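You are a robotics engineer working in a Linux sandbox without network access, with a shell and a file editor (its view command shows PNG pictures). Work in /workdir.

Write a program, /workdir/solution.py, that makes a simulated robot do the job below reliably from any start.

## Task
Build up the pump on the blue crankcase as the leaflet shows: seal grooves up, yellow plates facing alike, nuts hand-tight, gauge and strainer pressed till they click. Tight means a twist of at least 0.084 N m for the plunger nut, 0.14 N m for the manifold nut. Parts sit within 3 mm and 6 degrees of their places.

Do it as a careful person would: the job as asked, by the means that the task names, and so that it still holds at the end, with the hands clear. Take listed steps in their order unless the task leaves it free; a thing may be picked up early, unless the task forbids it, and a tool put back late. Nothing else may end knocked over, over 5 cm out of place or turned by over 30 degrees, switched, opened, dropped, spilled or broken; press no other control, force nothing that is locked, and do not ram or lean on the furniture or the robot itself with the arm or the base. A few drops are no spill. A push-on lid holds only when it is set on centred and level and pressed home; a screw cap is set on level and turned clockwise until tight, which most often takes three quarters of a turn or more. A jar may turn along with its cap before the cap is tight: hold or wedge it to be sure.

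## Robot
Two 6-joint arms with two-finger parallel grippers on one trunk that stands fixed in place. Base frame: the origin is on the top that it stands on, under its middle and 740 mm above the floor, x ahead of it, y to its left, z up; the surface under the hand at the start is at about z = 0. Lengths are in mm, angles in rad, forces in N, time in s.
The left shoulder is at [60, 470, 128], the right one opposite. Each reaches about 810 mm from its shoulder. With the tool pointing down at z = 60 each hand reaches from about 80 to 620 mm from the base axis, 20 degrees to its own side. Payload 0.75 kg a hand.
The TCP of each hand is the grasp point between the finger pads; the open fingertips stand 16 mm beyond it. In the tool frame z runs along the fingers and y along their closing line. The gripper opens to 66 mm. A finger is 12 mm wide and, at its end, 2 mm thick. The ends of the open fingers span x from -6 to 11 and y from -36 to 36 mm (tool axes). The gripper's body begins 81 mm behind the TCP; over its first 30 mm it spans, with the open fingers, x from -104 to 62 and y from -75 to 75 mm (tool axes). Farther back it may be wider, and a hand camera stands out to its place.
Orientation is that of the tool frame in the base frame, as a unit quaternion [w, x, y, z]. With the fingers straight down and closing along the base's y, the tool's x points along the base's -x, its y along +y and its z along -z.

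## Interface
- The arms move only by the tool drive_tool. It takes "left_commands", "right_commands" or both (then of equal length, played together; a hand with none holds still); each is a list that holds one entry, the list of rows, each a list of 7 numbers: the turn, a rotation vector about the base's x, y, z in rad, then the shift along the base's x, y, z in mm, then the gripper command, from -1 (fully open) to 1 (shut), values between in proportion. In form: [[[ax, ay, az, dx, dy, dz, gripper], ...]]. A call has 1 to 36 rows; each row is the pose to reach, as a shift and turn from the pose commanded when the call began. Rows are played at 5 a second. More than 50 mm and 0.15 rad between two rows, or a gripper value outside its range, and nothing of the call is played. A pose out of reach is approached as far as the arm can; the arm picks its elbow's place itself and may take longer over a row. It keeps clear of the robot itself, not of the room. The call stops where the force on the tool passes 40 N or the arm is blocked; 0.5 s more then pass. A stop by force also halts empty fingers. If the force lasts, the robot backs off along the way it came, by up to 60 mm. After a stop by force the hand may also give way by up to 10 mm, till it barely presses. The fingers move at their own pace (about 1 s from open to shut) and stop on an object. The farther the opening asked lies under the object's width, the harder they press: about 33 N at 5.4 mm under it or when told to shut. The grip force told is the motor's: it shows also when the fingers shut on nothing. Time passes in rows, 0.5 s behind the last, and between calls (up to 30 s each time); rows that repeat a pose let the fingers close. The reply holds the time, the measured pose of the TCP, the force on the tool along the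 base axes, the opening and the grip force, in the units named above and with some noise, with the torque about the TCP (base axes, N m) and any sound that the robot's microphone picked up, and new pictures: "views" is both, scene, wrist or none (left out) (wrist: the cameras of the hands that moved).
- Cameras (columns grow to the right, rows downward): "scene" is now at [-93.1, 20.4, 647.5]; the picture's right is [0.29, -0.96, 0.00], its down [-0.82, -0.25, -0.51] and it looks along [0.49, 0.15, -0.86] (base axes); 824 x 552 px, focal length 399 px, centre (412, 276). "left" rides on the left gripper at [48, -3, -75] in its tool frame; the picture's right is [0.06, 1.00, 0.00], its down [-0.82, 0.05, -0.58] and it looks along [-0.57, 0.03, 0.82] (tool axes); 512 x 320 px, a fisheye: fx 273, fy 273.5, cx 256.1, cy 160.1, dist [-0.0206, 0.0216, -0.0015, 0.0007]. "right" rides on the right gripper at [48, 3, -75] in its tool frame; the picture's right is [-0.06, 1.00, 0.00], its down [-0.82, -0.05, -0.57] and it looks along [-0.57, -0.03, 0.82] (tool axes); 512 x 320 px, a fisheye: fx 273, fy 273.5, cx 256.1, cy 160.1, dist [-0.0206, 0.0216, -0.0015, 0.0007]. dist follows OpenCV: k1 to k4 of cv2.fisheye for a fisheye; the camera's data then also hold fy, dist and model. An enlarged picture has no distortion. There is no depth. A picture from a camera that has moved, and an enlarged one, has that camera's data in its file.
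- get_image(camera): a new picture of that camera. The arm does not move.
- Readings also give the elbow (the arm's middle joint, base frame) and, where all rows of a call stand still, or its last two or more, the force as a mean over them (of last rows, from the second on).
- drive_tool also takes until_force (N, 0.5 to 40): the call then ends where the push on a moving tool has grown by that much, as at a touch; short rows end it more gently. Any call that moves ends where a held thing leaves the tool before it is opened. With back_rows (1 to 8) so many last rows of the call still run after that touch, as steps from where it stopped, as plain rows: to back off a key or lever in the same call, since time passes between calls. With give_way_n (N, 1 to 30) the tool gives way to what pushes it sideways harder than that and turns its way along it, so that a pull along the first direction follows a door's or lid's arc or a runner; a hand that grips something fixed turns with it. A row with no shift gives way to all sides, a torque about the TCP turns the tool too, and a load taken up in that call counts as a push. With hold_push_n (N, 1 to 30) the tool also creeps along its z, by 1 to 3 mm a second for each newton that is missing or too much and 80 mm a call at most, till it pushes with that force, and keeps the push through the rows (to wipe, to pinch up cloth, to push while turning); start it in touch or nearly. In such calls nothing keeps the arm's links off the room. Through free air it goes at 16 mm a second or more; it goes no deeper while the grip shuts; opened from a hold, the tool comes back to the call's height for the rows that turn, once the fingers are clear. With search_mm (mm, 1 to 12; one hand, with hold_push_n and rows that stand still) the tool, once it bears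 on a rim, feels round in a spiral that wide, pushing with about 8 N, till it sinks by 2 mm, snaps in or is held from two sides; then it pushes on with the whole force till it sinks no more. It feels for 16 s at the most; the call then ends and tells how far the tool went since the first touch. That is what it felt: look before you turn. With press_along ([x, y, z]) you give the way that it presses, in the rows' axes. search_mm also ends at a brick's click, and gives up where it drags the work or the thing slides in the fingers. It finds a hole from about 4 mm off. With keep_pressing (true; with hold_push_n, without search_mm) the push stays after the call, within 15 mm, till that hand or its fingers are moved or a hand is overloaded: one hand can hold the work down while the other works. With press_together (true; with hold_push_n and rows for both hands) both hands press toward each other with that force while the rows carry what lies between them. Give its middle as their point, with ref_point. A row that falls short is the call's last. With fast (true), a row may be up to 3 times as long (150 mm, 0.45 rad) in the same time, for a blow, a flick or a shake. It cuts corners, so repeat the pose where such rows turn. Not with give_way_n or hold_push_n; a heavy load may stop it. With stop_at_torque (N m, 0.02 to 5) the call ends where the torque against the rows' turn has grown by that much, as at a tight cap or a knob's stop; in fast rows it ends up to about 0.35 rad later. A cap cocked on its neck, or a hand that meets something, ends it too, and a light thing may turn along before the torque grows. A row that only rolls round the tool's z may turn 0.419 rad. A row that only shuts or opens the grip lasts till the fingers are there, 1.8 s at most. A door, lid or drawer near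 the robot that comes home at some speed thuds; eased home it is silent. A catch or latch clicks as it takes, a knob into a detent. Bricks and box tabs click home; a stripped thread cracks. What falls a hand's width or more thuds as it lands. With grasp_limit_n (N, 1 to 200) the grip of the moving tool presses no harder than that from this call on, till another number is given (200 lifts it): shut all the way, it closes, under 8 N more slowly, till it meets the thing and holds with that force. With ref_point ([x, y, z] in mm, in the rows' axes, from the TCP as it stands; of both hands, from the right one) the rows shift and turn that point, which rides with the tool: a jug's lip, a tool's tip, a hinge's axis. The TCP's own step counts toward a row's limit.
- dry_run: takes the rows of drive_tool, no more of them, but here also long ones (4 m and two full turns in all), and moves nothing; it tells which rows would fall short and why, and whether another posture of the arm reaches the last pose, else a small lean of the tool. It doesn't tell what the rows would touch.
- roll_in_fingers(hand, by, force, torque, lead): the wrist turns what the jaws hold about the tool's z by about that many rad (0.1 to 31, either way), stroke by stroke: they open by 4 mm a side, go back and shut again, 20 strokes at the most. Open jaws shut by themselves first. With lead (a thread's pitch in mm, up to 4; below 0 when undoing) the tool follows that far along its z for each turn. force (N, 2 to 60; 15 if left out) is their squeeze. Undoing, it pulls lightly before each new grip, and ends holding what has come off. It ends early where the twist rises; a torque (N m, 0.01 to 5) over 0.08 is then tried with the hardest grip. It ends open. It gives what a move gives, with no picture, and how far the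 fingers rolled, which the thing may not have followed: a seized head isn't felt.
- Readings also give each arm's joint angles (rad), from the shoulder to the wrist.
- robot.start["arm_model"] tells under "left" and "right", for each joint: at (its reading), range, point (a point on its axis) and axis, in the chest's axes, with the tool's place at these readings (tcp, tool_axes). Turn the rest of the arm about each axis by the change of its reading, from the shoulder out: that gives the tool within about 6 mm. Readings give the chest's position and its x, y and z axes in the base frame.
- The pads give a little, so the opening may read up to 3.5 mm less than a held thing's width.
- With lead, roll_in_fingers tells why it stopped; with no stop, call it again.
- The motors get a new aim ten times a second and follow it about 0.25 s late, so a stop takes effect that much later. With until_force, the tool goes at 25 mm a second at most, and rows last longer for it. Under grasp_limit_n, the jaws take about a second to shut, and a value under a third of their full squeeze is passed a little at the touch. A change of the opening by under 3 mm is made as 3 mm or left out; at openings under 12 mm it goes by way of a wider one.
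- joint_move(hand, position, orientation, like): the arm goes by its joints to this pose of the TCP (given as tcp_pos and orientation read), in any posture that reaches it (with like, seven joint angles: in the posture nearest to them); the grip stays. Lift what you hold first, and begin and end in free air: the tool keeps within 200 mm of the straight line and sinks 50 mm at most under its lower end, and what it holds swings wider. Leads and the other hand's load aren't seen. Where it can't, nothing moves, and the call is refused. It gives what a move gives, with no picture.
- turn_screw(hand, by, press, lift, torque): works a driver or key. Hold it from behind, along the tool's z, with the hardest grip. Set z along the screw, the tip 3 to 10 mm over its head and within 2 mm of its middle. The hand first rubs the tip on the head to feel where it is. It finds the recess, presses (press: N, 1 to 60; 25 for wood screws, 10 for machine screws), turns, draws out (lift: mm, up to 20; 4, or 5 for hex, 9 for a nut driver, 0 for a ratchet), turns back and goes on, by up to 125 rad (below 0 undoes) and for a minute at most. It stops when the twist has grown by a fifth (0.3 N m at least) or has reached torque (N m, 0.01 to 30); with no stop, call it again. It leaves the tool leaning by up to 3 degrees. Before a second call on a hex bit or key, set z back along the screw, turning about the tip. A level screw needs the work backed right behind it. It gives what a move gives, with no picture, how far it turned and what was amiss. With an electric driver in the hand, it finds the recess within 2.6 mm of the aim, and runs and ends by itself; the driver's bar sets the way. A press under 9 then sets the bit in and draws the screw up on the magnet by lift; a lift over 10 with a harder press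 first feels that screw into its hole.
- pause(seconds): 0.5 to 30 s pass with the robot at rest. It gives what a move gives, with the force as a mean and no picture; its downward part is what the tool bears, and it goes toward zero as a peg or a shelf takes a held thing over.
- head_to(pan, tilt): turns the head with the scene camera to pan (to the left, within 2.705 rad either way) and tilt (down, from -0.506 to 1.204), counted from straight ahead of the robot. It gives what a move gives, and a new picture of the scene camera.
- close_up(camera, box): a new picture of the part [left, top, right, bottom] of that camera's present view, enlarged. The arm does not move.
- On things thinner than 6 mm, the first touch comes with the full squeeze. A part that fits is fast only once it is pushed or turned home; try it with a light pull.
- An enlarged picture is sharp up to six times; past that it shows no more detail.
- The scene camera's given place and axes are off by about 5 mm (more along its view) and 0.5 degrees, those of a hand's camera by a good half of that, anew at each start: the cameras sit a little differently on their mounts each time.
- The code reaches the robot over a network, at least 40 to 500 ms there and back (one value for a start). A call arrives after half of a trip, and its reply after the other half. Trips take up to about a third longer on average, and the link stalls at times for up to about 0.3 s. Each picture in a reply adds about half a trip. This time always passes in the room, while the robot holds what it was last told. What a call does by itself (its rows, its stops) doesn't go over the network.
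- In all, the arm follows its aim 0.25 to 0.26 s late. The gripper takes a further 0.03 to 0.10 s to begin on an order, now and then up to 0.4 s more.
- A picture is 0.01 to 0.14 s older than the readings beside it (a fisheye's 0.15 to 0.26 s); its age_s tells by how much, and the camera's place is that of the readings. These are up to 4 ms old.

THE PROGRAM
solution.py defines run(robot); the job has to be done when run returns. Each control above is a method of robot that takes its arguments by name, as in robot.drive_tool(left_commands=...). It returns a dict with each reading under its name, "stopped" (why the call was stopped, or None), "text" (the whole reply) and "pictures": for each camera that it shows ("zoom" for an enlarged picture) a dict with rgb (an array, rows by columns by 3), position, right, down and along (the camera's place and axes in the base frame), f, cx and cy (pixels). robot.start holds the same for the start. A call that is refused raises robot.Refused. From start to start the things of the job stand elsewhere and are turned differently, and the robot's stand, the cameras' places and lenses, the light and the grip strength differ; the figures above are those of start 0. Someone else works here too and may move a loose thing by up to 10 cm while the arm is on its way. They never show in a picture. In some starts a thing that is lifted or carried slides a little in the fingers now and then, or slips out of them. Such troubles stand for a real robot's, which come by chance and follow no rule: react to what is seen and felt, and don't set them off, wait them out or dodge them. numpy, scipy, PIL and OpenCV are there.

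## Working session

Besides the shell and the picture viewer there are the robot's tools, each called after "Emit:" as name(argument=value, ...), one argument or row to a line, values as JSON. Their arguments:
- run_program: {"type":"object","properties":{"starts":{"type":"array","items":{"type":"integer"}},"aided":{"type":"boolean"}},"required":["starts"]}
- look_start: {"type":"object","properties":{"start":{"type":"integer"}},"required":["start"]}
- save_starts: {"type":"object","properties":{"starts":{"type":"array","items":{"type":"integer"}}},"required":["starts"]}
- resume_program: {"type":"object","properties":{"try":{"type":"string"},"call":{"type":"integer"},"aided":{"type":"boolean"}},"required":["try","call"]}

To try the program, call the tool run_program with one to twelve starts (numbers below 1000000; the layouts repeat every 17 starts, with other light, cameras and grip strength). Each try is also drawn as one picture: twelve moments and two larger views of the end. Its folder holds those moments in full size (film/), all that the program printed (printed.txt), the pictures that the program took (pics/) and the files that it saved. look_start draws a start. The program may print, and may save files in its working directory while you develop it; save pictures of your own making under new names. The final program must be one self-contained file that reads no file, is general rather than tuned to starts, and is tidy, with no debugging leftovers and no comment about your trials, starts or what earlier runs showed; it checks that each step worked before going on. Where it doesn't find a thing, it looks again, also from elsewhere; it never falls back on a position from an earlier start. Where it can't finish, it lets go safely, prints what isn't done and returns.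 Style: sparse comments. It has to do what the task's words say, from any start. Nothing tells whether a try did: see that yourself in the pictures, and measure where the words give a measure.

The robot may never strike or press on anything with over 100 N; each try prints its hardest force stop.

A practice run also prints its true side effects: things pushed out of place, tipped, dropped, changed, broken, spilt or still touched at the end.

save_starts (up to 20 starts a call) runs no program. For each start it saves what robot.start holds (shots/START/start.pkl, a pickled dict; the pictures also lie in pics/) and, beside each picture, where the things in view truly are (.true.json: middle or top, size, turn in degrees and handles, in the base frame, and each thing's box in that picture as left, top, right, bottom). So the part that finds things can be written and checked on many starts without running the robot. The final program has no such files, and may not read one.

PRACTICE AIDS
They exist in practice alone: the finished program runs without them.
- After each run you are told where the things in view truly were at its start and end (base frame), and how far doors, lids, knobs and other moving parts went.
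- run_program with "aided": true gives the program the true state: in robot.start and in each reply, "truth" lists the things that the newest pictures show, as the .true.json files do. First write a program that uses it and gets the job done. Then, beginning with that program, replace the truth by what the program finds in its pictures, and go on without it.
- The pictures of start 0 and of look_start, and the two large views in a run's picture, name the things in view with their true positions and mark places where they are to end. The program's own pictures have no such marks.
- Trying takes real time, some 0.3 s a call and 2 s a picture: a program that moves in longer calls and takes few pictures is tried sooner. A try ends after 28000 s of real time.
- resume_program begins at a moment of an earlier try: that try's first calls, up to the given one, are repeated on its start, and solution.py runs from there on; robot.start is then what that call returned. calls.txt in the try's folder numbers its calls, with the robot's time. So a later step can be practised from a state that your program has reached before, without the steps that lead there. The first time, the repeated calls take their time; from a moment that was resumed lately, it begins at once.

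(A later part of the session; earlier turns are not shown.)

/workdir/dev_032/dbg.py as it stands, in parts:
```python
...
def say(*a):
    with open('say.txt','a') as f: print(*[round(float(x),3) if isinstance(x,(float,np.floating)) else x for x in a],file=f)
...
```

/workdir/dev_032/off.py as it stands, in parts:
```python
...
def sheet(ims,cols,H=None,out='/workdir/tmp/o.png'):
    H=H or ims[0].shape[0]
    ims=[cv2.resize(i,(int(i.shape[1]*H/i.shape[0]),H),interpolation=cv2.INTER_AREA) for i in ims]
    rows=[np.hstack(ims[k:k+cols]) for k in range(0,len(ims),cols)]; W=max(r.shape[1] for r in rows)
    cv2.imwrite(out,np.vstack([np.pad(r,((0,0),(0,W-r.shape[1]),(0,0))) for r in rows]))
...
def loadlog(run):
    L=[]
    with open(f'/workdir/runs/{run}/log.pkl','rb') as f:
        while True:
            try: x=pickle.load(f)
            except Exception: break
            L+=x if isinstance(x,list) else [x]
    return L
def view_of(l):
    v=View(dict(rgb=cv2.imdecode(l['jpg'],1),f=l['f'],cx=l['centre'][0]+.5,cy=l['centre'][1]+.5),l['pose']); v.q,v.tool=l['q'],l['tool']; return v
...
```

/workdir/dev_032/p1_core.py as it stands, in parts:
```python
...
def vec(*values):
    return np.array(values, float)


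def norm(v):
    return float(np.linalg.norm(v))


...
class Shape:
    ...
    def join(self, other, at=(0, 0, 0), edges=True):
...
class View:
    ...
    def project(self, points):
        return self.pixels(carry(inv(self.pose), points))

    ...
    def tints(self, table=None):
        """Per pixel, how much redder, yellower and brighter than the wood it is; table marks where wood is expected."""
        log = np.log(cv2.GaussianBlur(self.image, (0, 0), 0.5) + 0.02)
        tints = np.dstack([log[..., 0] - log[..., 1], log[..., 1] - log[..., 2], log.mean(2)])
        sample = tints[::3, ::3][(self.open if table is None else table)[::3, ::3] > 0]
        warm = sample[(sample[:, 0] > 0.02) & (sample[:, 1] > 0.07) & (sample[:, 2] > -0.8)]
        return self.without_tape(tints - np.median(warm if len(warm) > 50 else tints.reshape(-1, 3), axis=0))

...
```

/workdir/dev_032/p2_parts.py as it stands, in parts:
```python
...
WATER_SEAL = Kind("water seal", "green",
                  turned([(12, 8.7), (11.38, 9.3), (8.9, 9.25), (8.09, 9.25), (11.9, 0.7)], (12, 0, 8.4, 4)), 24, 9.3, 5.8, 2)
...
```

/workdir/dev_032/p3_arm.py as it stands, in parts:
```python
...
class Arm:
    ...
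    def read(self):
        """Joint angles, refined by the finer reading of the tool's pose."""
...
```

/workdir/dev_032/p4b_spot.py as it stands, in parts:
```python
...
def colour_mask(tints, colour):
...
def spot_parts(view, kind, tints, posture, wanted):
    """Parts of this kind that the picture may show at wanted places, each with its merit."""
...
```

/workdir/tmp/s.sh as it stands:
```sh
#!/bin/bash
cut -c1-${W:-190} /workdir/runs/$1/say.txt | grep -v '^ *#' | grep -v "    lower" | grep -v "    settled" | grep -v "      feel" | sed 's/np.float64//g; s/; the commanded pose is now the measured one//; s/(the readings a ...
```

```bash
cd /workdir && grep -n "PLAN manifold nut" runs/032_start14/say.txt | head -5; awk '/PLAN pump manifold/{f=1} f' runs/032_start14/say.txt | grep -v "    lower" | grep -v "  settled" | grep -v "left the tool" | sed 's/np.float64//g' | cut -c1-170 | head -150
```

```text
948:PLAN manifold nut [119.77 -57.72   9.6 ] -> -76.0 right lean 0 merit 14.685 bold 0 t 2511.7 [wall 1551 cpu 153]
1039:PLAN manifold nut [425.42  62.67   9.64] -> 76.0 left lean 0 merit 13.855 bold 0 t 2951.8 [wall 1910 cpu 210]
1045:PLAN manifold nut [424.86  63.16   9.81] -> 76.0 left lean 0 merit 13.91 bold 0 t 3170.7 [wall 2027 cpu 256]
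1051:PLAN manifold nut [424.65  63.15   9.59] -> 76.0 left lean 0 merit 13.927 bold 0 t 3385.0 [wall 2150 cpu 311]
1057:PLAN manifold nut [425.71  63.56   9.63] -> 76.0 left lean 0 merit 13.887 bold 0 t 3652.8 [wall 2315 cpu 388]
PLAN pump manifold [393.57 -69.4   25.97] -> [165.  30.   0.] right lean 0 merit 13.664 bold 0 t 2251.9 [wall 1354 cpu 133]
      #163 see
  see pump manifold [391.84 -69.38  -0.85] moved [-1.74  0.01 -0.81] 0.961
      #164 see
  see pump manifold [391.87 -69.55  -1.19] moved [ 0.04 -0.17 -0.35] 0.932
  shut 37.8 25.7 [1.   0.38 0.2 ] 2278.0
  TEXT 1127 drive_tool ['right hand out of reach, approached as far as the arm can: row 22 (row 22: the arm is stretched; short by 6.0 mm and 0.07 rad)']
      #165 held
  held [ 3.96 -0.2  47.01] change [ 0.2  -1.27 -0.29 -0.39  0.4   0.14] 0.941 37.8
  STOPPED 1130 drive_tool stopped in row 5 (right hand): the arm was blocked; the commanded pose is now the measured one
TROUBLE the right arm was stopped in row 5 (right hand): the arm was blocked; the commanded pose is now the measured one 2296.6 [wall 1386 cpu 136]
      #166 held
  held [ 1.03 -0.41 47.53] change [ 0.22  2.92 -0.54 -1.87  0.35 -0.17] 0.186 37.8
  down [391.64 -69.34  -7.35] target [391.87 -69.54  -1.19]
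PLAN pump manifold [391.59 -69.46  18.65] -> [165.  30.   0.] right lean 0 merit 9.877 bold 0 t 2320.6 [wall 1405 cpu 138]
      #167 see
  see pump manifold [394.27 -78.99  -1.05] moved [ 2.63 -9.65  6.31] 0.981
      #168 see
  see pump manifold [393.69 -78.57  -1.03] moved [-0.58  0.42  0.02] 0.956
  shut 37.8 26.0 [ 0.14  0.47 -1.33] 2336.7
  TEXT 1152 drive_tool ['right hand out of reach, approached as far as the arm can: row 23 (row 23: the arm is stretched; short by 6.0 mm and 0.07 rad)']
      #169 held
  held [ 4.2  -0.05 48.67] change [ 0.05 -0.87 -0.93 -0.11  0.27  0.18] 0.93 37.8
  STOPPED 1154 drive_tool stopped in row 36 (right hand): the force on the tool passed its limit at 43 N (the readings are from after the stop); the commanded pose is now
TROUBLE the right arm was stopped in row 36 (right hand): the force on the tool passed its limit at 43 N (the readings are from after the stop); the commanded pose is now
      #170 held
  held [-2.83 -0.08 41.56] change [ 0.03  7.05  7.09  8.98  0.01 -0.06] 0.763 37.8
  down [394.52 -77.51  -1.37] target [393.68 -78.55  -1.03]
PLAN pump manifold [394.35 -77.73  24.63] -> [165.  30.   0.] right lean 0.2 merit 11.404 bold 0 t 2383.2 [wall 1457 cpu 145]
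      #171 see
  see pump manifold [395.22 -78.24  -0.61] moved [ 0.7  -0.73  0.76] 0.972
      #172 see
  see pump manifold [394.91 -78.12  -0.79] moved [-0.31  0.12 -0.17] 0.972
  shut 37.8 26.0 [0.33 0.27 0.25] 2404.6
      #173 held
  held [10.85 -0.08 46.35] change [ 0.08 -0.17 -0.55  0.19 -0.    0.2 ] 0.987 37.8
  down [166.04  31.69   2.26] target [165.  30.   0.]
PLAN pump manifold [166.04  31.48  28.26] -> 0 left lean 0 merit 17.6 bold 0 t 2431.5 [wall 1490 cpu 149]
      #174 see
  see pump manifold [167.8   29.21   0.56] moved [ 1.76 -2.48 -1.7 ] 0.974
      #175 see
  see pump manifold [167.95  29.3    0.54] moved [ 0.15  0.09 -0.02] 0.924
  shut 37.8 26.1 [0.2  0.87 0.29] 2460.0
      #176 held
  held [ 3.86  0.02 46.67] change [ 0.02 -0.52  0.17 -0.59  0.06  0.09] 0.949 37.8
      #177 pump
  pump [ 0.16 -0.81  0.27 -0.21 -0.01 -0.04] 0.992 84.337
    NOT settled 8 [-0.1  -1.31  0.43 -1.14 -6.48  7.48]
  peck (0, 0, 0) -1.05 37.8 2486.6
  home 0.478 37.8 2503.4
    press 10 [5.5, -10.3, 9.0] [263.94  40.2  129.46] 0
  pressed 0.711 37.8
      #178 seated
  seated [0.09 0.48 0.3 ] 0.928 205.116
DONE pump manifold 0 high 0.302 t 2511.7 [wall 1550 cpu 152]
PLAN manifold nut [119.77 -57.72   9.6 ] -> -76.0 right lean 0 merit 14.685 bold 0 t 2511.7 [wall 1551 cpu 153]
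      #179 see
  see manifold nut [118.92 -56.17   0.96] moved [-0.85  1.54  1.01] 0.634
      #180 see
  see manifold nut [118.79 -56.36   1.25] moved [-0.13 -0.19  0.29] 0.705
  shut 18.3 25.8 [-0.71  0.8  -0.44] 2540.4
      #181 held
  held [ 3.48 -0.15 19.79] change [-0.1  -0.15  0.24  0.13  0.36  0.04] 0.767 18.3
      #182 pump
  pump [-0.01 -0.37  0.   -0.13  0.08  0.  ] 0.968 161.58
  peck (0, 0, 0) -1.243 18.3 2563.3
  first turn 3.142 at -1.585 pull 2.806 18.9 [-9.4, -21.1, -18.6]
  range -4.271 1.129 left 6.715
  stroke 0 0.02 -3.14 left 6.09 None 18.6 [ 2.28 -0.25  0.32] 2593.4
      #183 seated
  seated [-0.05  0.18  6.57] 0.729 80.233
  stroke 1 0.0 -3.14 left 4.95 None 18.6 [1.18 0.06 1.26] 2611.8
  stroke 2 0.0 -3.14 left 4.32 None 18.6 [1.19 0.08 0.36] 2629.7
  stroke 3 0.0 -3.14 left 3.7 None 18.6 [ 2.96 -0.54  0.21] 2648.0
  stroke 4 0.0 -3.14 left 3.07 None 18.6 [ 1.86 -0.28 -0.29] 2664.9
      #184 seated
  seated [-0.09  0.02  3.83] 0.809 93.031
  stroke 5 0.0 -3.14 left 2.21 None 18.6 [ 1.26  0.12 -0.19] 2681.6
  stroke 6 0.0 -3.14 left 1.58 None 18.6 [1.15 0.05 0.13] 2697.3
  stroke 7 0.0 -3.14 left 0.96 None 18.6 [0.94 0.21 0.02] 2712.3
      feel -0.35 0.13 18.0 25.6 None
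      feel -0.7 0.15 18.0 25.4 None
      feel -1.05 0.16 18.0 25.7 None
      feel -1.4 0.17 18.0 26.5 None
      feel -1.75 0.13 18.3 26.4 None
      feel -2.09 0.15 18.3 25.8 None
      feel -2.44 0.16 18.3 25.9 None
      feel -2.79 0.16 18.3 26.4 None
      feel -3.14 0.14 18.6 26.0 None
      feel -0.13 0.16 20.8 26.0 None
      feel -0.5 0.16 20.8 26.3 None
      feel -0.88 0.17 20.8 26.1 None
      feel -1.26 0.13 20.8 25.7 None
      feel -1.63 0.15 20.8 26.2 None
      feel -2.01 0.16 21.1 26.3 None
      feel -2.39 0.13 21.1 25.6 None
      feel -2.76 0.13 21.1 26.2 None
      feel -3.14 0.16 21.4 26.4 None
      feel -0.13 0.13 20.5 26.6 None
      feel -0.5 0.15 20.5 25.7 None
      feel -0.88 0.11 18.0 26.1 None
      feel -1.26 0.16 18.0 26.0 None
      feel -1.63 0.15 18.3 26.3 None
      feel -2.01 0.13 18.3 26.4 None
      feel -2.39 0.13 18.3 25.9 None
      feel -2.76 0.12 18.3 26.4 None
      feel -3.14 0.1 18.3 26.0 None
  stroke 10 0.25 -3.14 left -1.02 None 18.3 [ 4.89 -1.58 -0.19] 2784.1
      feel -0.35 0.13 18.0 26.3 None
      feel -0.7 0.11 18.0 25.6 None
      feel -1.05 0.17 18.0 25.7 None
      feel -1.4 0.16 18.0 25.5 None
      feel -1.75 0.14 18.3 26.2 None
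      feel -2.09 0.13 18.3 26.0 None
      feel -2.44 0.5 18.6 25.9 None
      feel -0.44 0.38 18.6 26.2 None
      feel -0.78 0.13 13.9 24.8 None
  STOPPED 1362 drive_tool stopped in row 4 (right hand): the force on the tool passed its limit at 40 N (the readings are from after the stop); the commanded pose is now 
      feel -1.11 0.02 0.0 20.1  stop); the c
  stroke 12 -0.1 -1.11 left -1.7  measured one 0.0 [ 1.71 18.93 -3.08] 2816.7
TROUBLE the manifold nut could not be turned 2816.7 [wall 1814 cpu 162]
      #201 wide
SEARCH [263.78 -47.28   0.  ] [('manifold nut', 103.0, -337.0, 1, (0.82)), ('manifold nut', 425.0, 63.0, 1, (0.68))] lacking 0 2951.8
PLAN manifold nut [425.42  62.67   9.64] -> 76.0 left lean 0 merit 13.855 bold 0 t 2951.8 [wall 1910 cpu 210]
      #202 see
  see manifold nut [435.09  56.28  -0.01] moved [ 9.67 -6.38 -0.  ] 0.0
TROUBLE the manifold nut is not where it was 2968.4 [wall 1915 cpu 211]
      #227 wide
SEARCH [420.8   62.69   0.  ] [('manifold nut', 103.0, -340.0, 1, (0.86)), ('manifold nut', 425.0, 63.0, 1, (0.64))] lacking 0 3170.7
PLAN manifold nut [424.86  63.16   9.81] -> 76.0 left lean 0 merit 13.91 bold 0 t 3170.7 [wall 2027 cpu 256]
      #228 see
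  see manifold nut [403.74  64.96   0.16] moved [-21.12   1.8   -0.  ] 0.0
TROUBLE the manifold nut is not where it was 3185.2 [wall 2032 cpu 256]
      #253 wide
SEARCH [418.    64.45   0.  ] [('manifold nut', 104.0, -340.0, 1, (0.88)), ('manifold nut', 425.0, 63.0, 1, (0.7))] lacking 0 3385.0
PLAN manifold nut [424.65  63.15   9.59] -> 76.0 left lean 0 merit 13.927 bold 0 t 3385.0 [wall 2150 cpu 311]
      #254 see
  see manifold nut [402.71  64.57  -0.06] moved [-21.94   1.42  -0.  ] 0.0
TROUBLE the manifold nut is not where it was 3400.9 [wall 2154 cpu 311]
      #283 wide
SEARCH [419.2   64.83   0.  ] [('manifold nut', 104.0, -340.0, 1, (0.88)), ('manifold nut', 426.0, 64.0, 1, (0.61))] lacking 0 3652.8
PLAN manifold nut [425.71  63.56   9.63] -> 76.0 left lean 0 merit 13.887 bold 0 t 3652.8 [wall 2315 cpu 388]
      #284 see
  see manifold nut [403.87  64.52  -0.02] moved [-21.84   0.95  -0.  ] 0.0
TROUBLE the manifold nut is not where it was 3669.2 [wall 2320 cpu 389]
      #309 wide
SEARCH [419.02  65.12   0.  ] [('manifold nut', 104.0, -340.0, 1, (0.88)), ('manifold nut', 425.0, 62.0, 1, (0.69))] lacking 0 3881.7
PLAN manifold nut [424.82  62.37   9.67] -> 76.0 left lean 0 merit 13.87 bold 0 t 3881.7 [wall 2465 cpu 457]
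      #310 see
  see manifold nut [435.27  57.38   0.02] moved [10.46 -4.99 -0.  ] 0.0
```

```bash
cd /workdir && cat runs/032_start12/printed.txt | head -20; cat > tmp/feel.py <<'E'
import sys,re
for r in sys.argv[1:]:
    print('==',r)
    cur=[];out=[]
    for l in open(f'/workdir/runs/{r}/say.txt'):
        if l.startswith('PLAN') and 'nut' in l: out=[];cur=[];head=l.split('lean')[0].strip()
        m=re.match(r'\s+feel (\S+) (\S+) (\S+) (\S+) (.*)',l)
        if m: cur.append((float(m[2]),float(m[3]),float(m[4]),m[5]!='None'))
        if l.startswith('  stroke') and cur:
            out.append(' '.join('%d'%round(100*c[0]) for c in cur[-3:])+'/%.1f>%.1f'%(cur[0][1],cur[-1][1])+('*' if 'left the' in l else '')); g=cur[0][2]; cur=[]
        if l.startswith('DONE') and 'nut' in l: print(head[5:18],head.split()[-1],'g%.0f'%g,' | '.join(out[-6:]),l.split('high')[1].split()[0])
E
python tmp/feel.py 032_start{0,4,7,8,9,10,11,12,13,14,15,16}
```

```text
END calls 1428 [wall 1966 cpu 161] MB 168

== 032_start0
plunger nut [ left g29 36 29/12.6>14.0* | 23/14.0>14.0* | 4 35 29/14.0>13.7* | 33/13.2>13.2* | 34/13.4>13.4* | 30/13.4>13.4* 1.427
plunger nut [ left g28 13 12 17/12.3>12.3 | 16 24 35/12.3>13.2* | 30/13.7>13.7* | 30/13.7>13.7* 0.114
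plunger nut [ left g29 8 13 17/12.3>12.3 | 13 23 38/12.3>13.2* | 34/13.4>13.4* | 32/13.7>13.7* 1.365
== 032_start4
plunger nut [ left g28 14 14 12/12.2>12.2 | 16 8 11/12.2>12.2 | 15 12 24/12.2>12.2 | 34/13.1>13.1* | 36/13.3>13.3* | 35/13.5>13.5* 1.208
plunger nut [ left g27 15 15 12/12.2>12.4 | 13 10 12/12.2>12.4 | 13 15 30/12.2>12.4 | 34/13.3>13.3* | 34/13.7>13.7* | 27/13.9>13.9* 0.203
plunger nut [ left g24 12 13 9/12.2>12.2 | 21 39 34/12.2>13.9* | 29/13.9>13.9* | 22/14.0>14.0* 0.783
manifold nut  right g30 16 18 13/18.4>18.5 | 15 11 20/18.2>18.4 | 53 51/18.4>20.2* | 46/20.5>20.5* | 35/20.5>20.5* 0.342
manifold nut  left g30 11 12 13/18.2>18.4 | 13 9 14/18.2>18.4 | 12 13 15/18.2>18.5 | 53 64/18.2>20.2* | 44/20.5>20.5* | 30/20.9>20.9* -0.433
== 032_start7
plunger nut [ left g26 14 11 12/12.2>12.2 | 12 9 15/12.2>12.2 | 12 13 18/12.2>12.2 | 38 29/12.6>14.0* | 18/14.0>14.0* | 8 39 29/14.0>13.6* 0.924
plunger nut [ left g26 11 6 16/12.2>12.2 | 11 22 35/12.2>12.9* | 36/13.6>13.6* | 29/13.6>13.6* 1.25
plunger nut [ left g26 14 13 16/12.2>12.2 | 8 10 16/12.2>12.2 | 16 12 14/12.2>12.2 | 13 24 37/12.2>12.9* | 34/13.3>13.3* | 35/13.6>13.6* 0.76
== 032_start8
plunger nut [ left g28 14 15 9/12.2>12.2 | 17 32 42/12.2>13.2* | 36/13.5>13.5* | 35/13.5>13.5* 1.075
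plunger nut [ left g28 13 15 13/12.2>12.2 | 14 26 44/12.2>12.9* | 39/13.2>13.2* | 33/13.9>13.9* -0.529
plunger nut [ left g28 10 10 8/12.2>12.2 | 11 11 12/12.2>12.2 | 13 21 41/12.2>12.5 | 30/13.9>13.9* | 25/13.9>13.9* | 21 19 31/13.9>12.9* 0.605
manifold nut  right g28 16 15 13/18.2>18.5 | 15 16 16/18.2>18.5 | 13 16 19/18.2>18.5 | 14 62 63/18.2>20.1* | 45/20.8>20.8* | 32/20.8>20.8* -0.874
manifold nut  left g28 14 12 15/18.2>18.5 | 18 16 15/18.2>18.2 | 28 52/18.2>19.1* | 56/19.8>19.8* | 46/20.1>20.1* 0.551
== 032_start9
plunger nut [ right g29 11 13 21/12.3>12.3 | 35 27/12.6>13.8* | 24/13.9>13.9* | 13/13.9>13.9* 1.496
plunger nut [ left g29 27 38/12.3>12.9* | 34 18/13.2>13.9* | 18/13.9>13.9* 0.951
plunger nut [ right g28 13 13 12/12.3>12.4 | 10 28 42/12.3>13.1* | 30/13.5>13.5* | 28/13.8>13.8* 1.097
== 032_start10
plunger nut [ right g28 6 11 16/12.2>12.2 | 11 19 34/12.2>13.2* | 30/13.4>13.4* | 29/13.4>13.4* 0.698
plunger nut [ left g27 4 10 6/12.2>12.2 | 12 12 8/12.2>12.2 | 10 18 34/12.2>12.5 | 22/13.9>13.9* | 20/13.9>13.9* | 14 4 33/13.9>13.7* 0.19
plunger nut [ right g28 14 10 16/12.2>12.5 | 15 21 38/12.2>13.2* | 30/13.4>13.4* | 29/13.9>13.9* 0.776
== 032_start11
plunger nut [ left g29 10 8 8/12.3>12.3 | 11 5 10/12.3>12.3 | 20 31/12.3>13.1* | 27/13.5>13.5* | 24/13.7>13.7* 1.046
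plunger nut [ left g28 13 8 9/12.3>12.3 | 11 25 35/12.3>12.9* | 30/13.7>13.7* | 28/13.9>13.9* 0.972
plunger nut [ left g26 9 9 20/12.3>12.3 | 33 23/12.7>13.9* | 23/14.1>14.1* | 13 9 25/13.9>13.7* 0.127
manifold nut  left g30 14 10 17/18.1>18.4 | 13 53 46/18.1>20.1* | 36/20.7>20.7* | 23/20.7>20.7* 1.035
manifold nut  left g29 13 17 14/18.2>18.4 | 14 7 14/18.2>18.4 | 51 50/18.2>20.1* | 33/20.7>20.7* | 29/20.7>20.7* 0.244
== 032_start12
plunger nut [ left g26 21 36 30/12.3>13.9* | 21/14.0>14.0* | 7 31 24/13.9>14.0* 1.229
plunger nut [ left g29 13 25 39/12.3>13.2* | 34/13.4>13.4* | 28/13.9>13.9* 0.128
plunger nut [ left g28 23 36/12.3>13.2* | 36/13.3>13.3* | 33/13.4>13.4* 0.948
manifold nut  right g32 15 15 15/20.4>18.3 | 14 13 16/20.4>18.3 | 17 14 12/18.2>18.3 | 36 52/18.2>19.7* | 47/20.3>20.3* | 42/20.7>20.7* 0.568
manifold nut  left g30 16 17 10/18.1>18.3 | 19 14 15/18.1>18.3 | 15 12 16/18.1>18.3 | 53 48/18.3>20.3* | 42/20.6>20.6* | 32/20.9>20.9* -0.494
== 032_start13
plunger nut [ left g28 11 13 17/12.3>12.3 | 19 31 33/12.3>13.2* | 32/13.4>13.4* | 28/13.6>13.6* 1.554
plunger nut [ left g28 19 17 15/12.3>12.3 | 18 27 39/12.3>13.2* | 33/13.4>13.4* | 32/13.9>13.9* -0.72
plunger nut [ left g28 12 18 16/12.3>12.3 | 13 27 38/12.3>13.2* | 25/13.4>13.4* | 34/13.6>13.6* 0.88
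manifold nut  right g29 12 12 12/18.3>18.5 | 10 13 12/18.3>18.5 | 50 38/18.5>20.5* | 34/20.7>20.7* | 27/20.9>20.9* 0.116
manifold nut  left g29 19 19 18/18.0>18.3 | 18 19 20/18.3>18.3 | 60 37/18.3>20.5* | 34/20.7>20.7* | 30/20.9>20.9* 0.004
== 032_start14
plunger nut [ left g26 6 9 18/12.1>12.1 | 33 29/12.4>13.6* | 25/13.6>13.6* | 28/13.6>13.6* 0.806
plunger nut [ left g26 15 24 29/12.1>13.3* | 30/13.6>13.6* | 28/13.9>13.9* 1.557
plunger nut [ left g26 8 12 11/12.1>12.1 | 21 36 28/12.4>13.9* | 20/13.9>13.9* | 21/13.9>13.9* 1.132
== 032_start15
plunger nut [ left g26 11 11 11/12.4>12.4 | 17 28 33/12.4>13.7* | 29/13.7>13.7* | 27/13.9>13.9* 0.974
plunger nut [ left g26 13 12 32/12.4>12.6 | 31/13.4>13.4* | 32/13.7>13.7* | 22/13.9>13.9* -0.267
plunger nut [ left g26 10 13 14/12.4>12.4 | 11 28 32/12.4>13.4* | 26/13.7>13.7* | 21/13.9>13.9* 1.319
manifold nut  right g30 17 15 20/18.1>18.5 | 16 18 18/18.3>18.5 | 58 55/18.3>20.4* | 37/20.8>20.8* | 32/20.8>20.8* -0.033
manifold nut  left g30 16 12 15/18.3>18.5 | 14 16 13/18.1>18.5 | 13 16 18/18.3>18.5 | 53 40/18.5>20.4* | 36/20.8>20.8* | 26/20.8>20.8* 0.487
== 032_start16
plunger nut [ left g29 36/13.3>13.3* | 34/13.3>13.3* | 41/13.3>13.3* 1.181
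plunger nut [ left g30 12 17 34/12.2>12.2 | 33/13.3>13.3* | 32/13.7>13.7* | 28/13.7>13.7* -0.495
plunger nut [ left g29 8 16 43/12.2>13.0* | 35 22/13.0>14.0* | 6 35 32/13.7>13.7* 1.324
manifold nut  left g30 16 16 15/18.0>18.4 | 14 53 48/18.0>20.2* | 45/20.5>20.5* | 16/20.2>20.2* 1.121
manifold nut  left g30 13 12 16/18.4>18.4 | 14 18 13/18.4>18.4 | 14 14 17/18.4>18.4 | 56 49/18.4>20.2* | 38/20.5>20.5* | 31/20.9>20.9* 0.585
```

```bash
cd /workdir && grep -E "SURVEY|SEARCH" runs/032_start10/say.txt | sed 's/np.float64//g' | cut -c1-900 | head -3; cat tmp/v.py; cat dev/off.py; ls shots; ls shots/10 shots/10/pics
```

```text
SURVEY [272.75 -45.84   0.  ] 0.002 [('pump manifold', 238.0, -291.0, (0.97)), ('oil seal', 133.0, 44.0, (0.99)), ('strainer', 48.0, 131.0, (0.97)), ('water seal', 452.0, -144.0, (0.95)), ('seal housing', 156.0, -210.0, (0.95)), ('oil seal', 406.0, -65.0, (0.95)), ('plunger nut', 289.0, 156.0, (0.93)), ('oil seal', 292.0, 224.0, (0.93)), ('plunger nut', 364.0, -98.0, (0.88)), ('seal housing', 473.0, -28.0, (0.87)), ('seal housing', 58.0, -85.0, (0.87)), ('ceramic plunger', 354.0, 209.0, (0.86)), ('water seal', 161.0, -107.0, (0.84)), ('ceramic plunger', 521.0, 124.0, (0.83)), ('manifold nut', 455.0, -371.0, (0.82)), ('ceramic plunger', 408.0, 10.0, (0.82)), ('manifold nut', 345.0, -257.0, (0.75)), ('plunger nut', 360.0, 27.0, (0.69)), ('gauge', 403.0, 80.0, (0.62))] lacking [('water seal', np.int64(1))] 165.9
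SEARCH [272.75 -45.84   0.  ] [] lacking 1 2158.8
SEARCH [272.75 -45.84   0.  ] [] lacking 1 2363.6
# usage: v.py cols height run:idx,idx,... [run:tag=see/kind=strainer/max]
exec(open('/workdir/dev/off.py').read())
cols,H=int(sys.argv[1]),int(sys.argv[2]); ims=[]
K={k.name:k for k in KINDS}
for a in sys.argv[3:]:
    run,sel=a.split(':'); L=loadlog(run)
    if '=' in sel:
        c=dict(x.split('=') for x in sel.split('/')); n=int(c.pop('n',99)); sk=int(c.pop('skip',0))
        idx=[i for i,l in enumerate(L) if all(v in str(l.get(k)) for k,v in c.items())][sk:sk+n]
    else: idx=[int(x) for x in sel.split(',')]
    for i in idx:
        l=L[i]; v=view_of(l); items=[]
        if 'kind' in l and not os.environ.get('RAW'): items=[(K[l['kind']].shape,l['fit'],(0,0,255))]
        if l['tag']=='pump':
            sh=crankcase_shape()
            for s in l['filled']: sh.join(SEATS[s].kind.shape,(0,SEATS[s].y,SEATS[s].z),edges=s==15)
            items=[(sh,l['fit'],(0,0,255))]
        if l['tag']=='note': items=[(K[n].shape,p,(0,0,255)) for n,p,m in l['parts']]
        ims.append(draw(v,items,1,'%s #%d %s %.2f'%(run[4:].replace('start','s'),i,l['tag'],l.get('share',0))))
sheet(ims,cols,H)
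# offline helpers: exec this to get the solution's namespace
import os,pickle,json,glob,sys,time
for _f in ('p1_core','p2_parts','p3_arm','p4_bench','p4b_spot','p5_job','p6_handle','p7_run','p8_main'):
    if os.path.exists(f'/workdir/dev/{_f}.py'): exec(compile(open(f'/workdir/dev/{_f}.py').read(),_f,'exec'))
def say(*a): pass
def keep(*a,**k): pass
def clock(): return ''
def probe_nut(*a): pass
np.set_printoptions(precision=2,suppress=True,linewidth=200)
def draw(view,items,k=1,text=None):
    im=cv2.resize(view.rgb[:,:,::-1],None,fx=k,fy=k,interpolation=cv2.INTER_CUBIC)
    for shape,pose,col in items:
        _,uv,_=view.trace(shape,pose)
        if not len(uv): continue
        for p,s in zip(uv,view.shows(uv)):
            if np.abs(p).max()<5000: cv2.circle(im,(int((p[0]+.5)*k*16-8),int((p[1]+.5)*k*16-8)),12,col if s else (128,128,128),-1,cv2.LINE_AA,4)
    if text: cv2.putText(im,text,(3,14),0,.5,(0,255,255),1)
    return im
def sheet(ims,cols,H=None,out='/workdir/tmp/o.png'):
    H=H or ims[0].shape[0]
    ims=[cv2.resize(i,(int(i.shape[1]*H/i.shape[0]),H),interpolation=cv2.INTER_AREA) for i in ims]
    rows=[np.hstack(ims[k:k+cols]) for k in range(0,len(ims),cols)]; W=max(r.shape[1] for r in rows)
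    cv2.imwrite(out,np.vstack([np.pad(r,((0,0),(0,W-r.shape[1]),(0,0))) for r in rows]))
def loadpic(f):
    p=json.load(open(f+'.json')); p['rgb']=cv2.imread(f+'.png')[:,:,::-1].copy(); return p
def loadlog(run):
    L=[]
    with open(f'/workdir/runs/{run}/log.pkl','rb') as f:
        while True:
            try: x=pickle.load(f)
            except Exception: break
            L+=x if isinstance(x,list) else [x]
    return L
def view_of(l):
    v=View(dict(rgb=cv2.imdecode(l['jpg'],1),f=l['f'],cx=l['centre'][0]+.5,cy=l['centre'][1]+.5),l['pose']); v.q,v.tool=l['q'],l['tool']; return v
class FakeRobot:
    def __init__(s,start=0): s.start=pickle.load(open(f'/workdir/shots/{start}/start.pkl','rb'))
def truth(s): return json.load(open(f'/workdir/shots/{s%17}/pics/000_scene.true.json'))['things']
def all_edges(shape,eye):
    h=shape.hides; shape.hides=lambda p,e,slack=.25: np.zeros(len(p),bool)
    P,T=shape.edges(eye); del shape.hides
    return P,T,~shape.hides(P,eye)
def bundle(make,G,items,free,rounds=(8,5,3,2,2),spread=(10,10,10,.1,.1,.1),quiet=False):
    """items: list of [view,pose,(prior)]; refines the named entries of G"""
    G=dict(G); S=np.diag(1/np.array(spread,float)**2)
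    for reach in rounds:
        base=make(G); vs=[make({**G,k:G[k]+1e-4}) for k in free]; A=np.eye(len(free))*.3; b=np.zeros(len(free)); shares=[]
        for it in items:
            view=it[0]; prior=it[2] if len(it)>2 else None
            f=view.fit(base,it[1],spread,prior=prior,reaches=(reach,)); it[1]=f.pose; shares.append(f.share)
            tc=inv(view.pose)@f.pose; eye=inv(tc)[:3,3]; P,T,seen=all_edges(base,eye); loc=carry(tc,P); uv=view.pixels(loc)
            al=view.pixels(carry(tc,P+.01*T))-uv; al/=np.linalg.norm(al,axis=1,keepdims=True)+1e-12; n=np.c_[-al[:,1],al[:,0]]
            off,st=view.nearest_edges(uv,n,reach); w=st*seen*view.shows(uv)/(1+(off/max(.6,reach/2.5))**2)
            pull=(np.c_[n,-(n*loc[:,:2]).sum(1)/loc[:,2]]*view.f/loc[:,2:])@tc[:3,:3]; Jp=np.c_[pull,np.cross(P,pull)]
            Jg=np.array([((lambda Q: Q-P if len(Q)==len(P) else 0*P)(all_edges(v,eye)[0])*pull).sum(1)/1e-4 for v in vs]).T
            Hpp=Jp.T@(Jp*w[:,None])+S; Hpg=Jp.T@(Jg*w[:,None]); K=np.linalg.solve(Hpp,Hpg).T
            gp=Jp.T@(w*off)+(S@nudge_of(inv(f.pose)@prior) if prior is not None else 0)
            A+=Jg.T@(Jg*w[:,None])-K@Hpg; b+=Jg.T@(w*off)-K@gp
        d=np.linalg.solve(A,b)
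        for k,x in zip(free,d): G[k]+=x
    if not quiet: print('share %.3f'%np.mean(shares),{k:(round(float(G[k]),2),round(float(s),2)) for k,s in zip(free,np.sqrt(np.diag(np.linalg.inv(A))))})
    return G
def load_ck(path):
    G=globals()
    class U(pickle.Unpickler):
        def persistent_load(s,i): return G[i[1:]] if i[0]=='C' else [k for k in G.values() if isinstance(k,Kind) and k.name==i[1:]][0]
    return U(open('/workdir/runs/'+path,'rb')).load()[1]
0
1
10
11
12
13
14
15
16
2
3
4
5
6
7
8
9
shots/10:
pics
start.pkl

shots/10/pics:
000_left.json
000_left.png
000_left.true.json
000_right.json
000_right.png
000_right.true.json
000_scene.json
000_scene.png
000_scene.true.json
```

View /workdir/runs/032_start10/film.png

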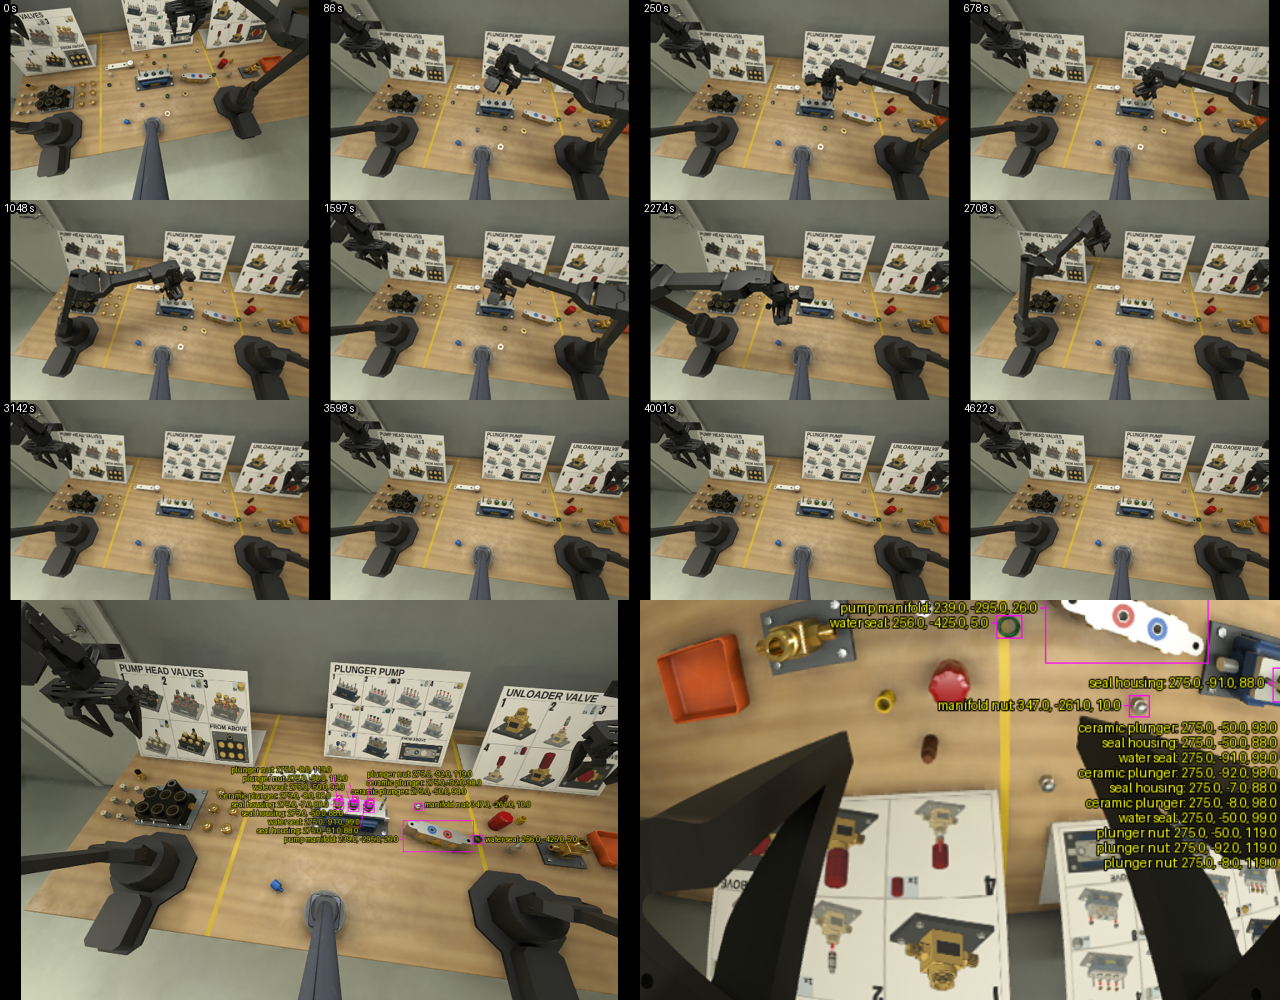

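```bash
cd /workdir && cat > tmp/t1.py <<'E'
exec(open('/workdir/dev/off.py').read())
L=loadlog('032_start10'); P=vec(256,-421,5); ims=[]
for i,l in enumerate(L):
    if l['tag']!='note': continue
    v=view_of(l); uv=v.project(P); H,W=v.rgb.shape[:2]
    if not(30<uv[0]<W-30 and 30<uv[1]<H-30): continue
    t=v.tints(); m=colour_mask(t,'green'); s=np.s_[int(uv[1])-30:int(uv[1])+30,int(uv[0])-30:int(uv[0])+30]
    found=spot_parts(v,WATER_SEAL,t,1,lambda p:norm(p-P)<30)
    print(i,v.eye,[(p.middle,round(p.merit,2)) for p in found], t[s].reshape(-1,3)[np.argsort(t[s][...,2].ravel())[:150]].mean(0))
    ims.append(np.vstack([v.rgb[s][:,:,::-1],np.dstack([m[s]]*3).astype(np.uint8)*255,np.uint8(np.clip(t[s]*300+128,0,255))]))
    if len(ims)>5: break
sheet(ims,6,600)
E
python tmp/t1.py
```

```text
3 [-89.     8.7  659.04] [] [-0.01 -0.01 -0.18]
122 [-89.     8.7  659.04] [] [-0.01 -0.   -0.18]
144 [ 113.27 -405.01  286.77] [] [-0.03 -0.02 -0.11]
152 [-89.     8.7  659.04] [] [-0.   -0.   -0.19]
174 [ 112.53 -404.09  286.95] [] [-0.03 -0.02 -0.1 ]
182 [-89.     8.7  659.04] [] [-0.01 -0.01 -0.19]
```

View /workdir/tmp/o.png

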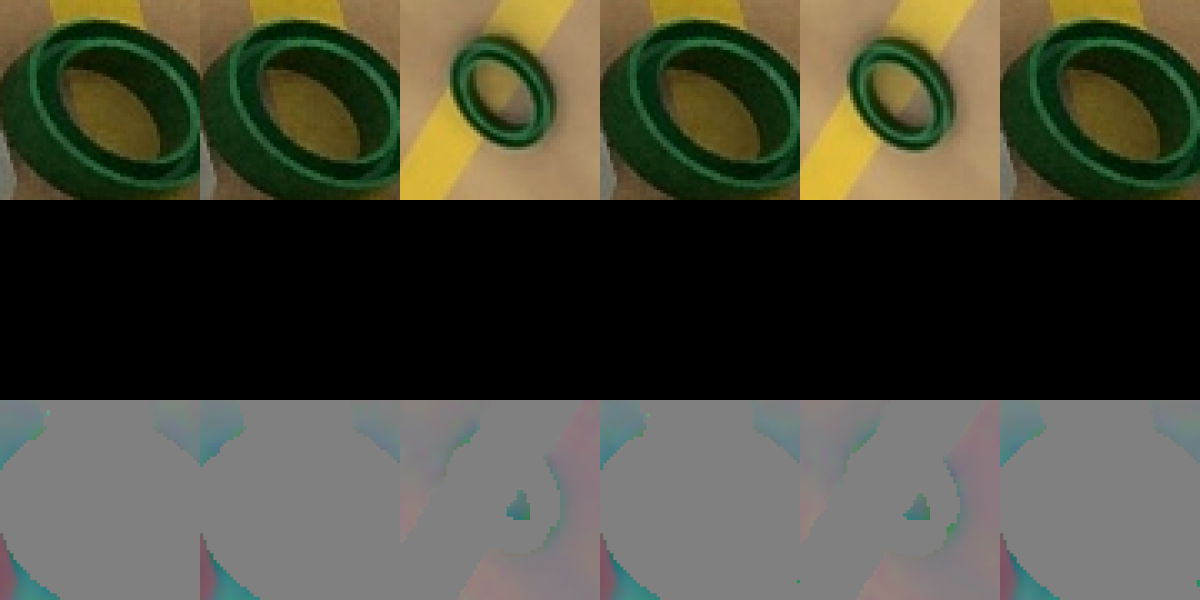

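```bash
cd /workdir && awk '/PLAN water seal/{f=1} f' runs/032_start9/say.txt | grep -v "    lower" | grep -v "  settled" | sed 's/np.float64//g' | cut -c1-200 | head -120
```

```text
PLAN water seal [ 417.18 -249.52    4.66] -> -42.0 right lean 0 merit 16.2 bold 0 t 1682.0 [wall 983 cpu 92]
      #105 see
  see water seal [ 417.2  -249.08    0.34] moved [0.02 0.44 0.33] 0.908
      #106 see
  see water seal [ 416.39 -249.16    1.25] moved [-0.81 -0.09  0.91] 0.92
  shut 20.0 1.9 [ 0.77 -0.22 -0.42] 1698.0
  STOPPED 920 drive_tool stopped in row 8 (right hand): the held thing left the tool; the commanded pose is now the measured one
  TEXT 920 drive_tool ['heard: thud']
TROUBLE the right arm was stopped in row 8 (right hand): the held thing left the tool; the commanded pose is now the measured one 1702.5 [wall 997 cpu 94]
      #108 wide
SEARCH [ 418.73 -244.21    0.  ] [('water seal', 393.0, -314.0, 1, (0.95)), ('water seal', 1.0, -293.0, 1, (0.86)), ('water seal', 488.0, -272.0, 1, (0.81))] lacking 0 1710.8
PLAN water seal [ 392.68 -313.67    4.71] -> -42.0 right lean 0 merit 16.2 bold 0 t 1710.8 [wall 1007 cpu 97]
      #109 see
  see water seal [ 392.27 -313.44    1.15] moved [-0.42  0.23  1.09] 0.906
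      #110 see
  see water seal [ 392.23 -313.16    1.06] moved [-0.04  0.28 -0.09] 0.952
  shut 18.4 3.1 [-0.55 -0.97 -1.08] 1730.6
      #111 held
  held [ 3.59  0.05 21.22] change [-0.82  0.04 -1.46  0.15  3.72  0.09] 0.677 18.4
      #112 pump
  pump [-0.22  0.36  0.34  0.04 -0.   -0.02] 0.99 103.0
  peck (0, 0, 0) 0.651 22.9 1747.3
  home -3.524 23.1 1753.7
  before tamp -0.333 18.2
    press 10 [0.9, 4.1, 20.4] [276.51 -87.93 119.16] 0
  after tamp -0.177 18.2
      #113 seated
  seated [ 0.3  -0.04 -0.56] 0.706 76.258
DONE water seal -42.0 high -0.559 t 1772.6 [wall 1057 cpu 101]
PLAN water seal [   1.2  -292.72    4.66] -> 0.0 right lean 0 merit 15.2 bold 0 t 1772.6 [wall 1059 cpu 102]
      #114 see
  see water seal [   2.17 -293.38    0.26] moved [ 0.97 -0.66  0.25] 0.92
      #115 see
  see water seal [   2.17 -294.01    1.36] moved [ 0.   -0.64  1.1 ] 0.944
  shut 19.2 2.8 [-0.27  2.19 -0.38] 1787.7
      #116 held
  held [ 1.23 -0.13 21.43] change [ 1.06 -0.14 -2.63 -0.06  1.4  -0.11] 0.805 19.2
      #117 pump
  pump [-0.34 -0.32 -0.17  0.09  0.08  0.  ] 1.0 137.0
  peck (0, 0, 0) -0.417 23.8 1810.9
  home -1.716 23.7 1825.0
  before tamp 0.124 19.1
    press 10 [3.8, 5.6, 21.4] [275.63 -46.54 119.26] 0
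  after tamp 0.251 19.1
      #118 seated
  seated [-0.2   0.47  2.08] 0.867 93.668
DONE water seal 0.0 high 2.075 t 1842.5 [wall 1110 cpu 105]
PLAN water seal [ 487.73 -271.69    4.74] -> 42.0 right lean 0.2 merit 14.4 bold 0 t 1842.5 [wall 1111 cpu 106]
      #119 see
  see water seal [ 487.36 -271.04    0.56] moved [-0.37  0.65  0.47] 0.519
      #120 see
  see water seal [ 486.72 -270.85    1.49] moved [-0.65  0.19  0.93] 0.604
  shut 19.2 2.4 [0.55 0.14 0.62] 1860.4
      #121 held
  held [ 3.13 -0.06 20.88] change [ 1.26 -0.05 -2.1  -0.07  1.78  0.06] 0.744 19.2
      #122 pump
  pump [-0.37  0.24 -0.27 -0.09  0.14  0.04] 1.0 89.0
  peck (0, 0, 0) 0.208 20.7 1879.3
  home 13.333 23.0 1884.1
  STOPPED 1062 drive_tool stopped in row 2 (right hand): the held thing left the tool; the commanded pose is now the measured one
  before tamp -4.292 19.7
    press 10 [-1.7, -3.2, 14.5] [275.01  -4.6  110.27] 0
  after tamp -8.586 18.4
      #123 seated
  seated [0.06 0.22 9.04] 0.251 27.109
DONE water seal 42.0 high -8.586 t 1915.1 [wall 1164 cpu 110]
PLAN pump manifold [  19.07 -181.16   26.26] -> 0 right lean 0 merit 17.503 bold 0 t 1915.1 [wall 1164 cpu 111]
  tight route -17.0
TROUBLE there is no clear way for the arm 1915.1 [wall 1166 cpu 112]
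PLAN pump manifold [  19.07 -181.16   26.26] -> 0 right lean 0.2 merit 15.162 bold 0 t 1919.8 [wall 1167 cpu 112]
  tight route -17.0
TROUBLE there is no clear way for the arm 1919.8 [wall 1169 cpu 114]
PLAN pump manifold [  19.07 -181.16   26.26] -> 0 right lean -0.2 merit 14.382 bold 0 t 1924.3 [wall 1171 cpu 114]
      #124 see
  see pump manifold [  19.42 -181.46    0.49] moved [ 0.34 -0.28  0.23] 0.979
      #125 see
  see pump manifold [  19.53 -181.34    0.41] moved [ 0.1   0.11 -0.08] 0.972
  shut 37.9 32.6 [ 0.09  0.17 -0.6 ] 1938.3
      #126 held
  held [-3.23 -0.07 47.52] change [-0.07  0.55 -0.5   0.08 -0.08  0.25] 0.972 37.9
      #127 pump
  pump [ 0.3   0.18  0.04 -0.1  -0.17  0.15] 0.954 89.634
  peck (0, 0, 0) -1.825 37.9 1961.9
  home 32.088 37.9 1971.4
    press 10 [2.5, 3.8, 4.5] [273.31 -57.19 160.04] 0
  pressed 31.105 37.9
      #128 seated
  seated [0.01 0.34 9.04] 0.164 39.533
  before tamp 30.301 26.0
    press 10 [-1.0, -4.1, 15.6] [271.59 -51.62 179.58] 0
  after tamp 29.546 26.0
  before tamp 28.619 26.0
    press 18 [0.5, 0.5, 30.3] [272.83 -50.78 176.82] 0
  after tamp 26.996 25.9
  before tamp 25.684 25.9
  STOPPED 1138 drive_tool stopped in row 12 (right hand): the force on the tool passed its limit at 42 N (the readings are from after the stop); the commanded pose is now the measured one
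    press 25 [-0.7, 0.6, 1.0] [273.75 -51.84 174.47] 0
  after tamp 24.607 25.9
      #129 seated
  seated [ 0.67  0.23 14.56] 0.264 58.852
TROUBLE the pump manifold does not go home 2025.1 [wall 1250 cpu 118]
      #130 seated
  seated [ 0.07  0.38 24.22] 0.93 230.667
      #131 seated
  seated [ 0.27  0.29 12.83] 0.214 49.846
  before tamp 23.282 26.0
    press 10 [2.4, 5.6, 18.2] [273.12 -53.55 173.06] 0
  after tamp 23.344 25.9
  before tamp 23.316 25.8
    press 18 [3.1, 5.2, 33.2] [273.38 -51.69 172.63] 0
  after tamp 23.071 25.9
  before tamp 23.176 25.9
  STOPPED 1180 drive_tool stopped in row 13 (right hand): the force on the tool passed its limit at 42 N (the readings are from after the stop); the commanded pose is now the measured one
    press 25 [0.3, 1.1, 1.5] [273.21 -52.09 173.04] 0
  after tamp 23.194 25.9
      #132 seated
  seated [ 0.59  0.27 13.87] 0.245 54.368
TROUBLE the pump manifold does not go home 2077.6 [wall 1289 cpu 120]
      #133 seated
  seated [-0.03  0.41 23.24] 0.942 233.687
```

```bash
cd /workdir && grep -h -E "thud|left the tool" runs/032_start*/say.txt | grep -v "stroke" | cut -c1-150 | sed 's/[0-9]\+/N/g' | sort | uniq -c; grep -H -B3 -A1 "thud" runs/032_start*/say.txt | cut -c1-220; grep -h "  shut" runs/032_start*/say.txt | awk '$3<8{print $2,$3}' | tr '\n' ';'
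```

```text
      4   STOPPED N drive_tool stopped in row N (left hand): the held thing left the tool; the commanded pose is now the measured one
      7   STOPPED N drive_tool stopped in row N (right hand): the held thing left the tool; the commanded pose is now the measured one
      1   TEXT N drive_tool ['heard: thud']
      1 TROUBLE the left arm was stopped in row N (left hand): the held thing left the tool; the commanded pose is now the measured one N.N [wall N cpu 
      1 TROUBLE the right arm was stopped in row N (right hand): the held thing left the tool; the commanded pose is now the measured one N.N [wall N cpu
runs/032_start9/say.txt-    settled 0 [-0.43 -0.95 -0.27 -2.14  4.5  -7.85]
runs/032_start9/say.txt-  shut 20.0 1.9 [ 0.77 -0.22 -0.42] 1698.0
runs/032_start9/say.txt-  STOPPED 920 drive_tool stopped in row 8 (right hand): the held thing left the tool; the commanded pose is now the measured one
runs/032_start9/say.txt:  TEXT 920 drive_tool ['heard: thud']
runs/032_start9/say.txt-TROUBLE the right arm was stopped in row 8 (right hand): the held thing left the tool; the commanded pose is now the measured one 1702.5 [wall 997 cpu 94]
19.0 1.9;18.8 2.3;18.2 3.6;21.8 7.7;18.5 2.7;18.7 2.9;19.6 2.5;18.2 3.7;18.2 3.0;20.7 1.2;18.2 2.9;21.8 7.7;20.2 1.3;16.8 4.6;18.3 3.4;18.7 2.5;19.4 2.9;19.4 2.0;20.1 1.8;20.8 1.3;19.2 2.3;19.9 1.5;20.4 1.9;20.2 2.0;22.0 7.8;22.0 7.7;19.1 3.0;19.1 2.5;21.2 1.5;20.0 2.0;19.1 1.8;17.3 3.5;22.0 7.9;19.9 1.0;19.6 2.0;19.6 2.1;19.2 2.6;20.1 1.5;18.8 2.4;20.5 0.8;22.0 7.4;20.0 1.9;18.4 3.1;19.2 2.8;19.2 2.4;
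```

```bash
cd /workdir && grep -H -B8 -A14 "TROUBLE the left arm was stopped.*left the tool" runs/032_start*/say.txt | grep -v "settled" | sed 's/np.float64//g; s/runs.032_//; s/.say.txt//' | cut -c1-200; RAW=1 python tmp/v.py 4 300 032_start9:106,110,119,120,121,122,123,117
```

```text
start11-      #123 see
start11-  see water seal [197.18  92.04   1.07] moved [0.99 0.06 1.07] 0.864
start11-      #124 see
start11-  see water seal [197.18  92.6    0.67] moved [-0.    0.56 -0.4 ] 0.914
start11-  shut 20.7 1.2 [-0.88  0.19 -0.01] 1714.8
start11-  STOPPED 889 drive_tool stopped in row 3 (left hand): the held thing left the tool; the commanded pose is now the measured one
start11:TROUBLE the left arm was stopped in row 3 (left hand): the held thing left the tool; the commanded pose is now the measured one 1716.8 [wall 1077 cpu 110]
start11-      #126 wide
start11-SEARCH [194.53  95.21   0.  ] [('water seal', 196.0, 96.0, 1, (0.88))] lacking 0 1731.4
start11-PLAN water seal [195.6   96.38   4.69] -> 42.0 left lean -0.2 merit 14.4 bold 0 t 1731.4 [wall 1085 cpu 112]
start11-      #127 see
start11-  see water seal [196.84  96.6    1.11] moved [1.24 0.22 1.07] 0.837
start11-      #128 see
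start11-  see water seal [196.77  96.71   1.08] moved [-0.07  0.12 -0.03] 0.9
start11-  shut 18.2 2.9 [ 0.01 -0.13 -0.15] 1753.4
start11-      #129 held
start11-  held [-0.09  0.11 21.48] change [ 1.41  0.11 -2.67 -0.41  0.55 -0.2 ] 0.628 18.2
start11-      #130 pump
start11-  pump [-0.17  0.12  0.36 -0.05  0.14  0.01] 1.0 113.0
```

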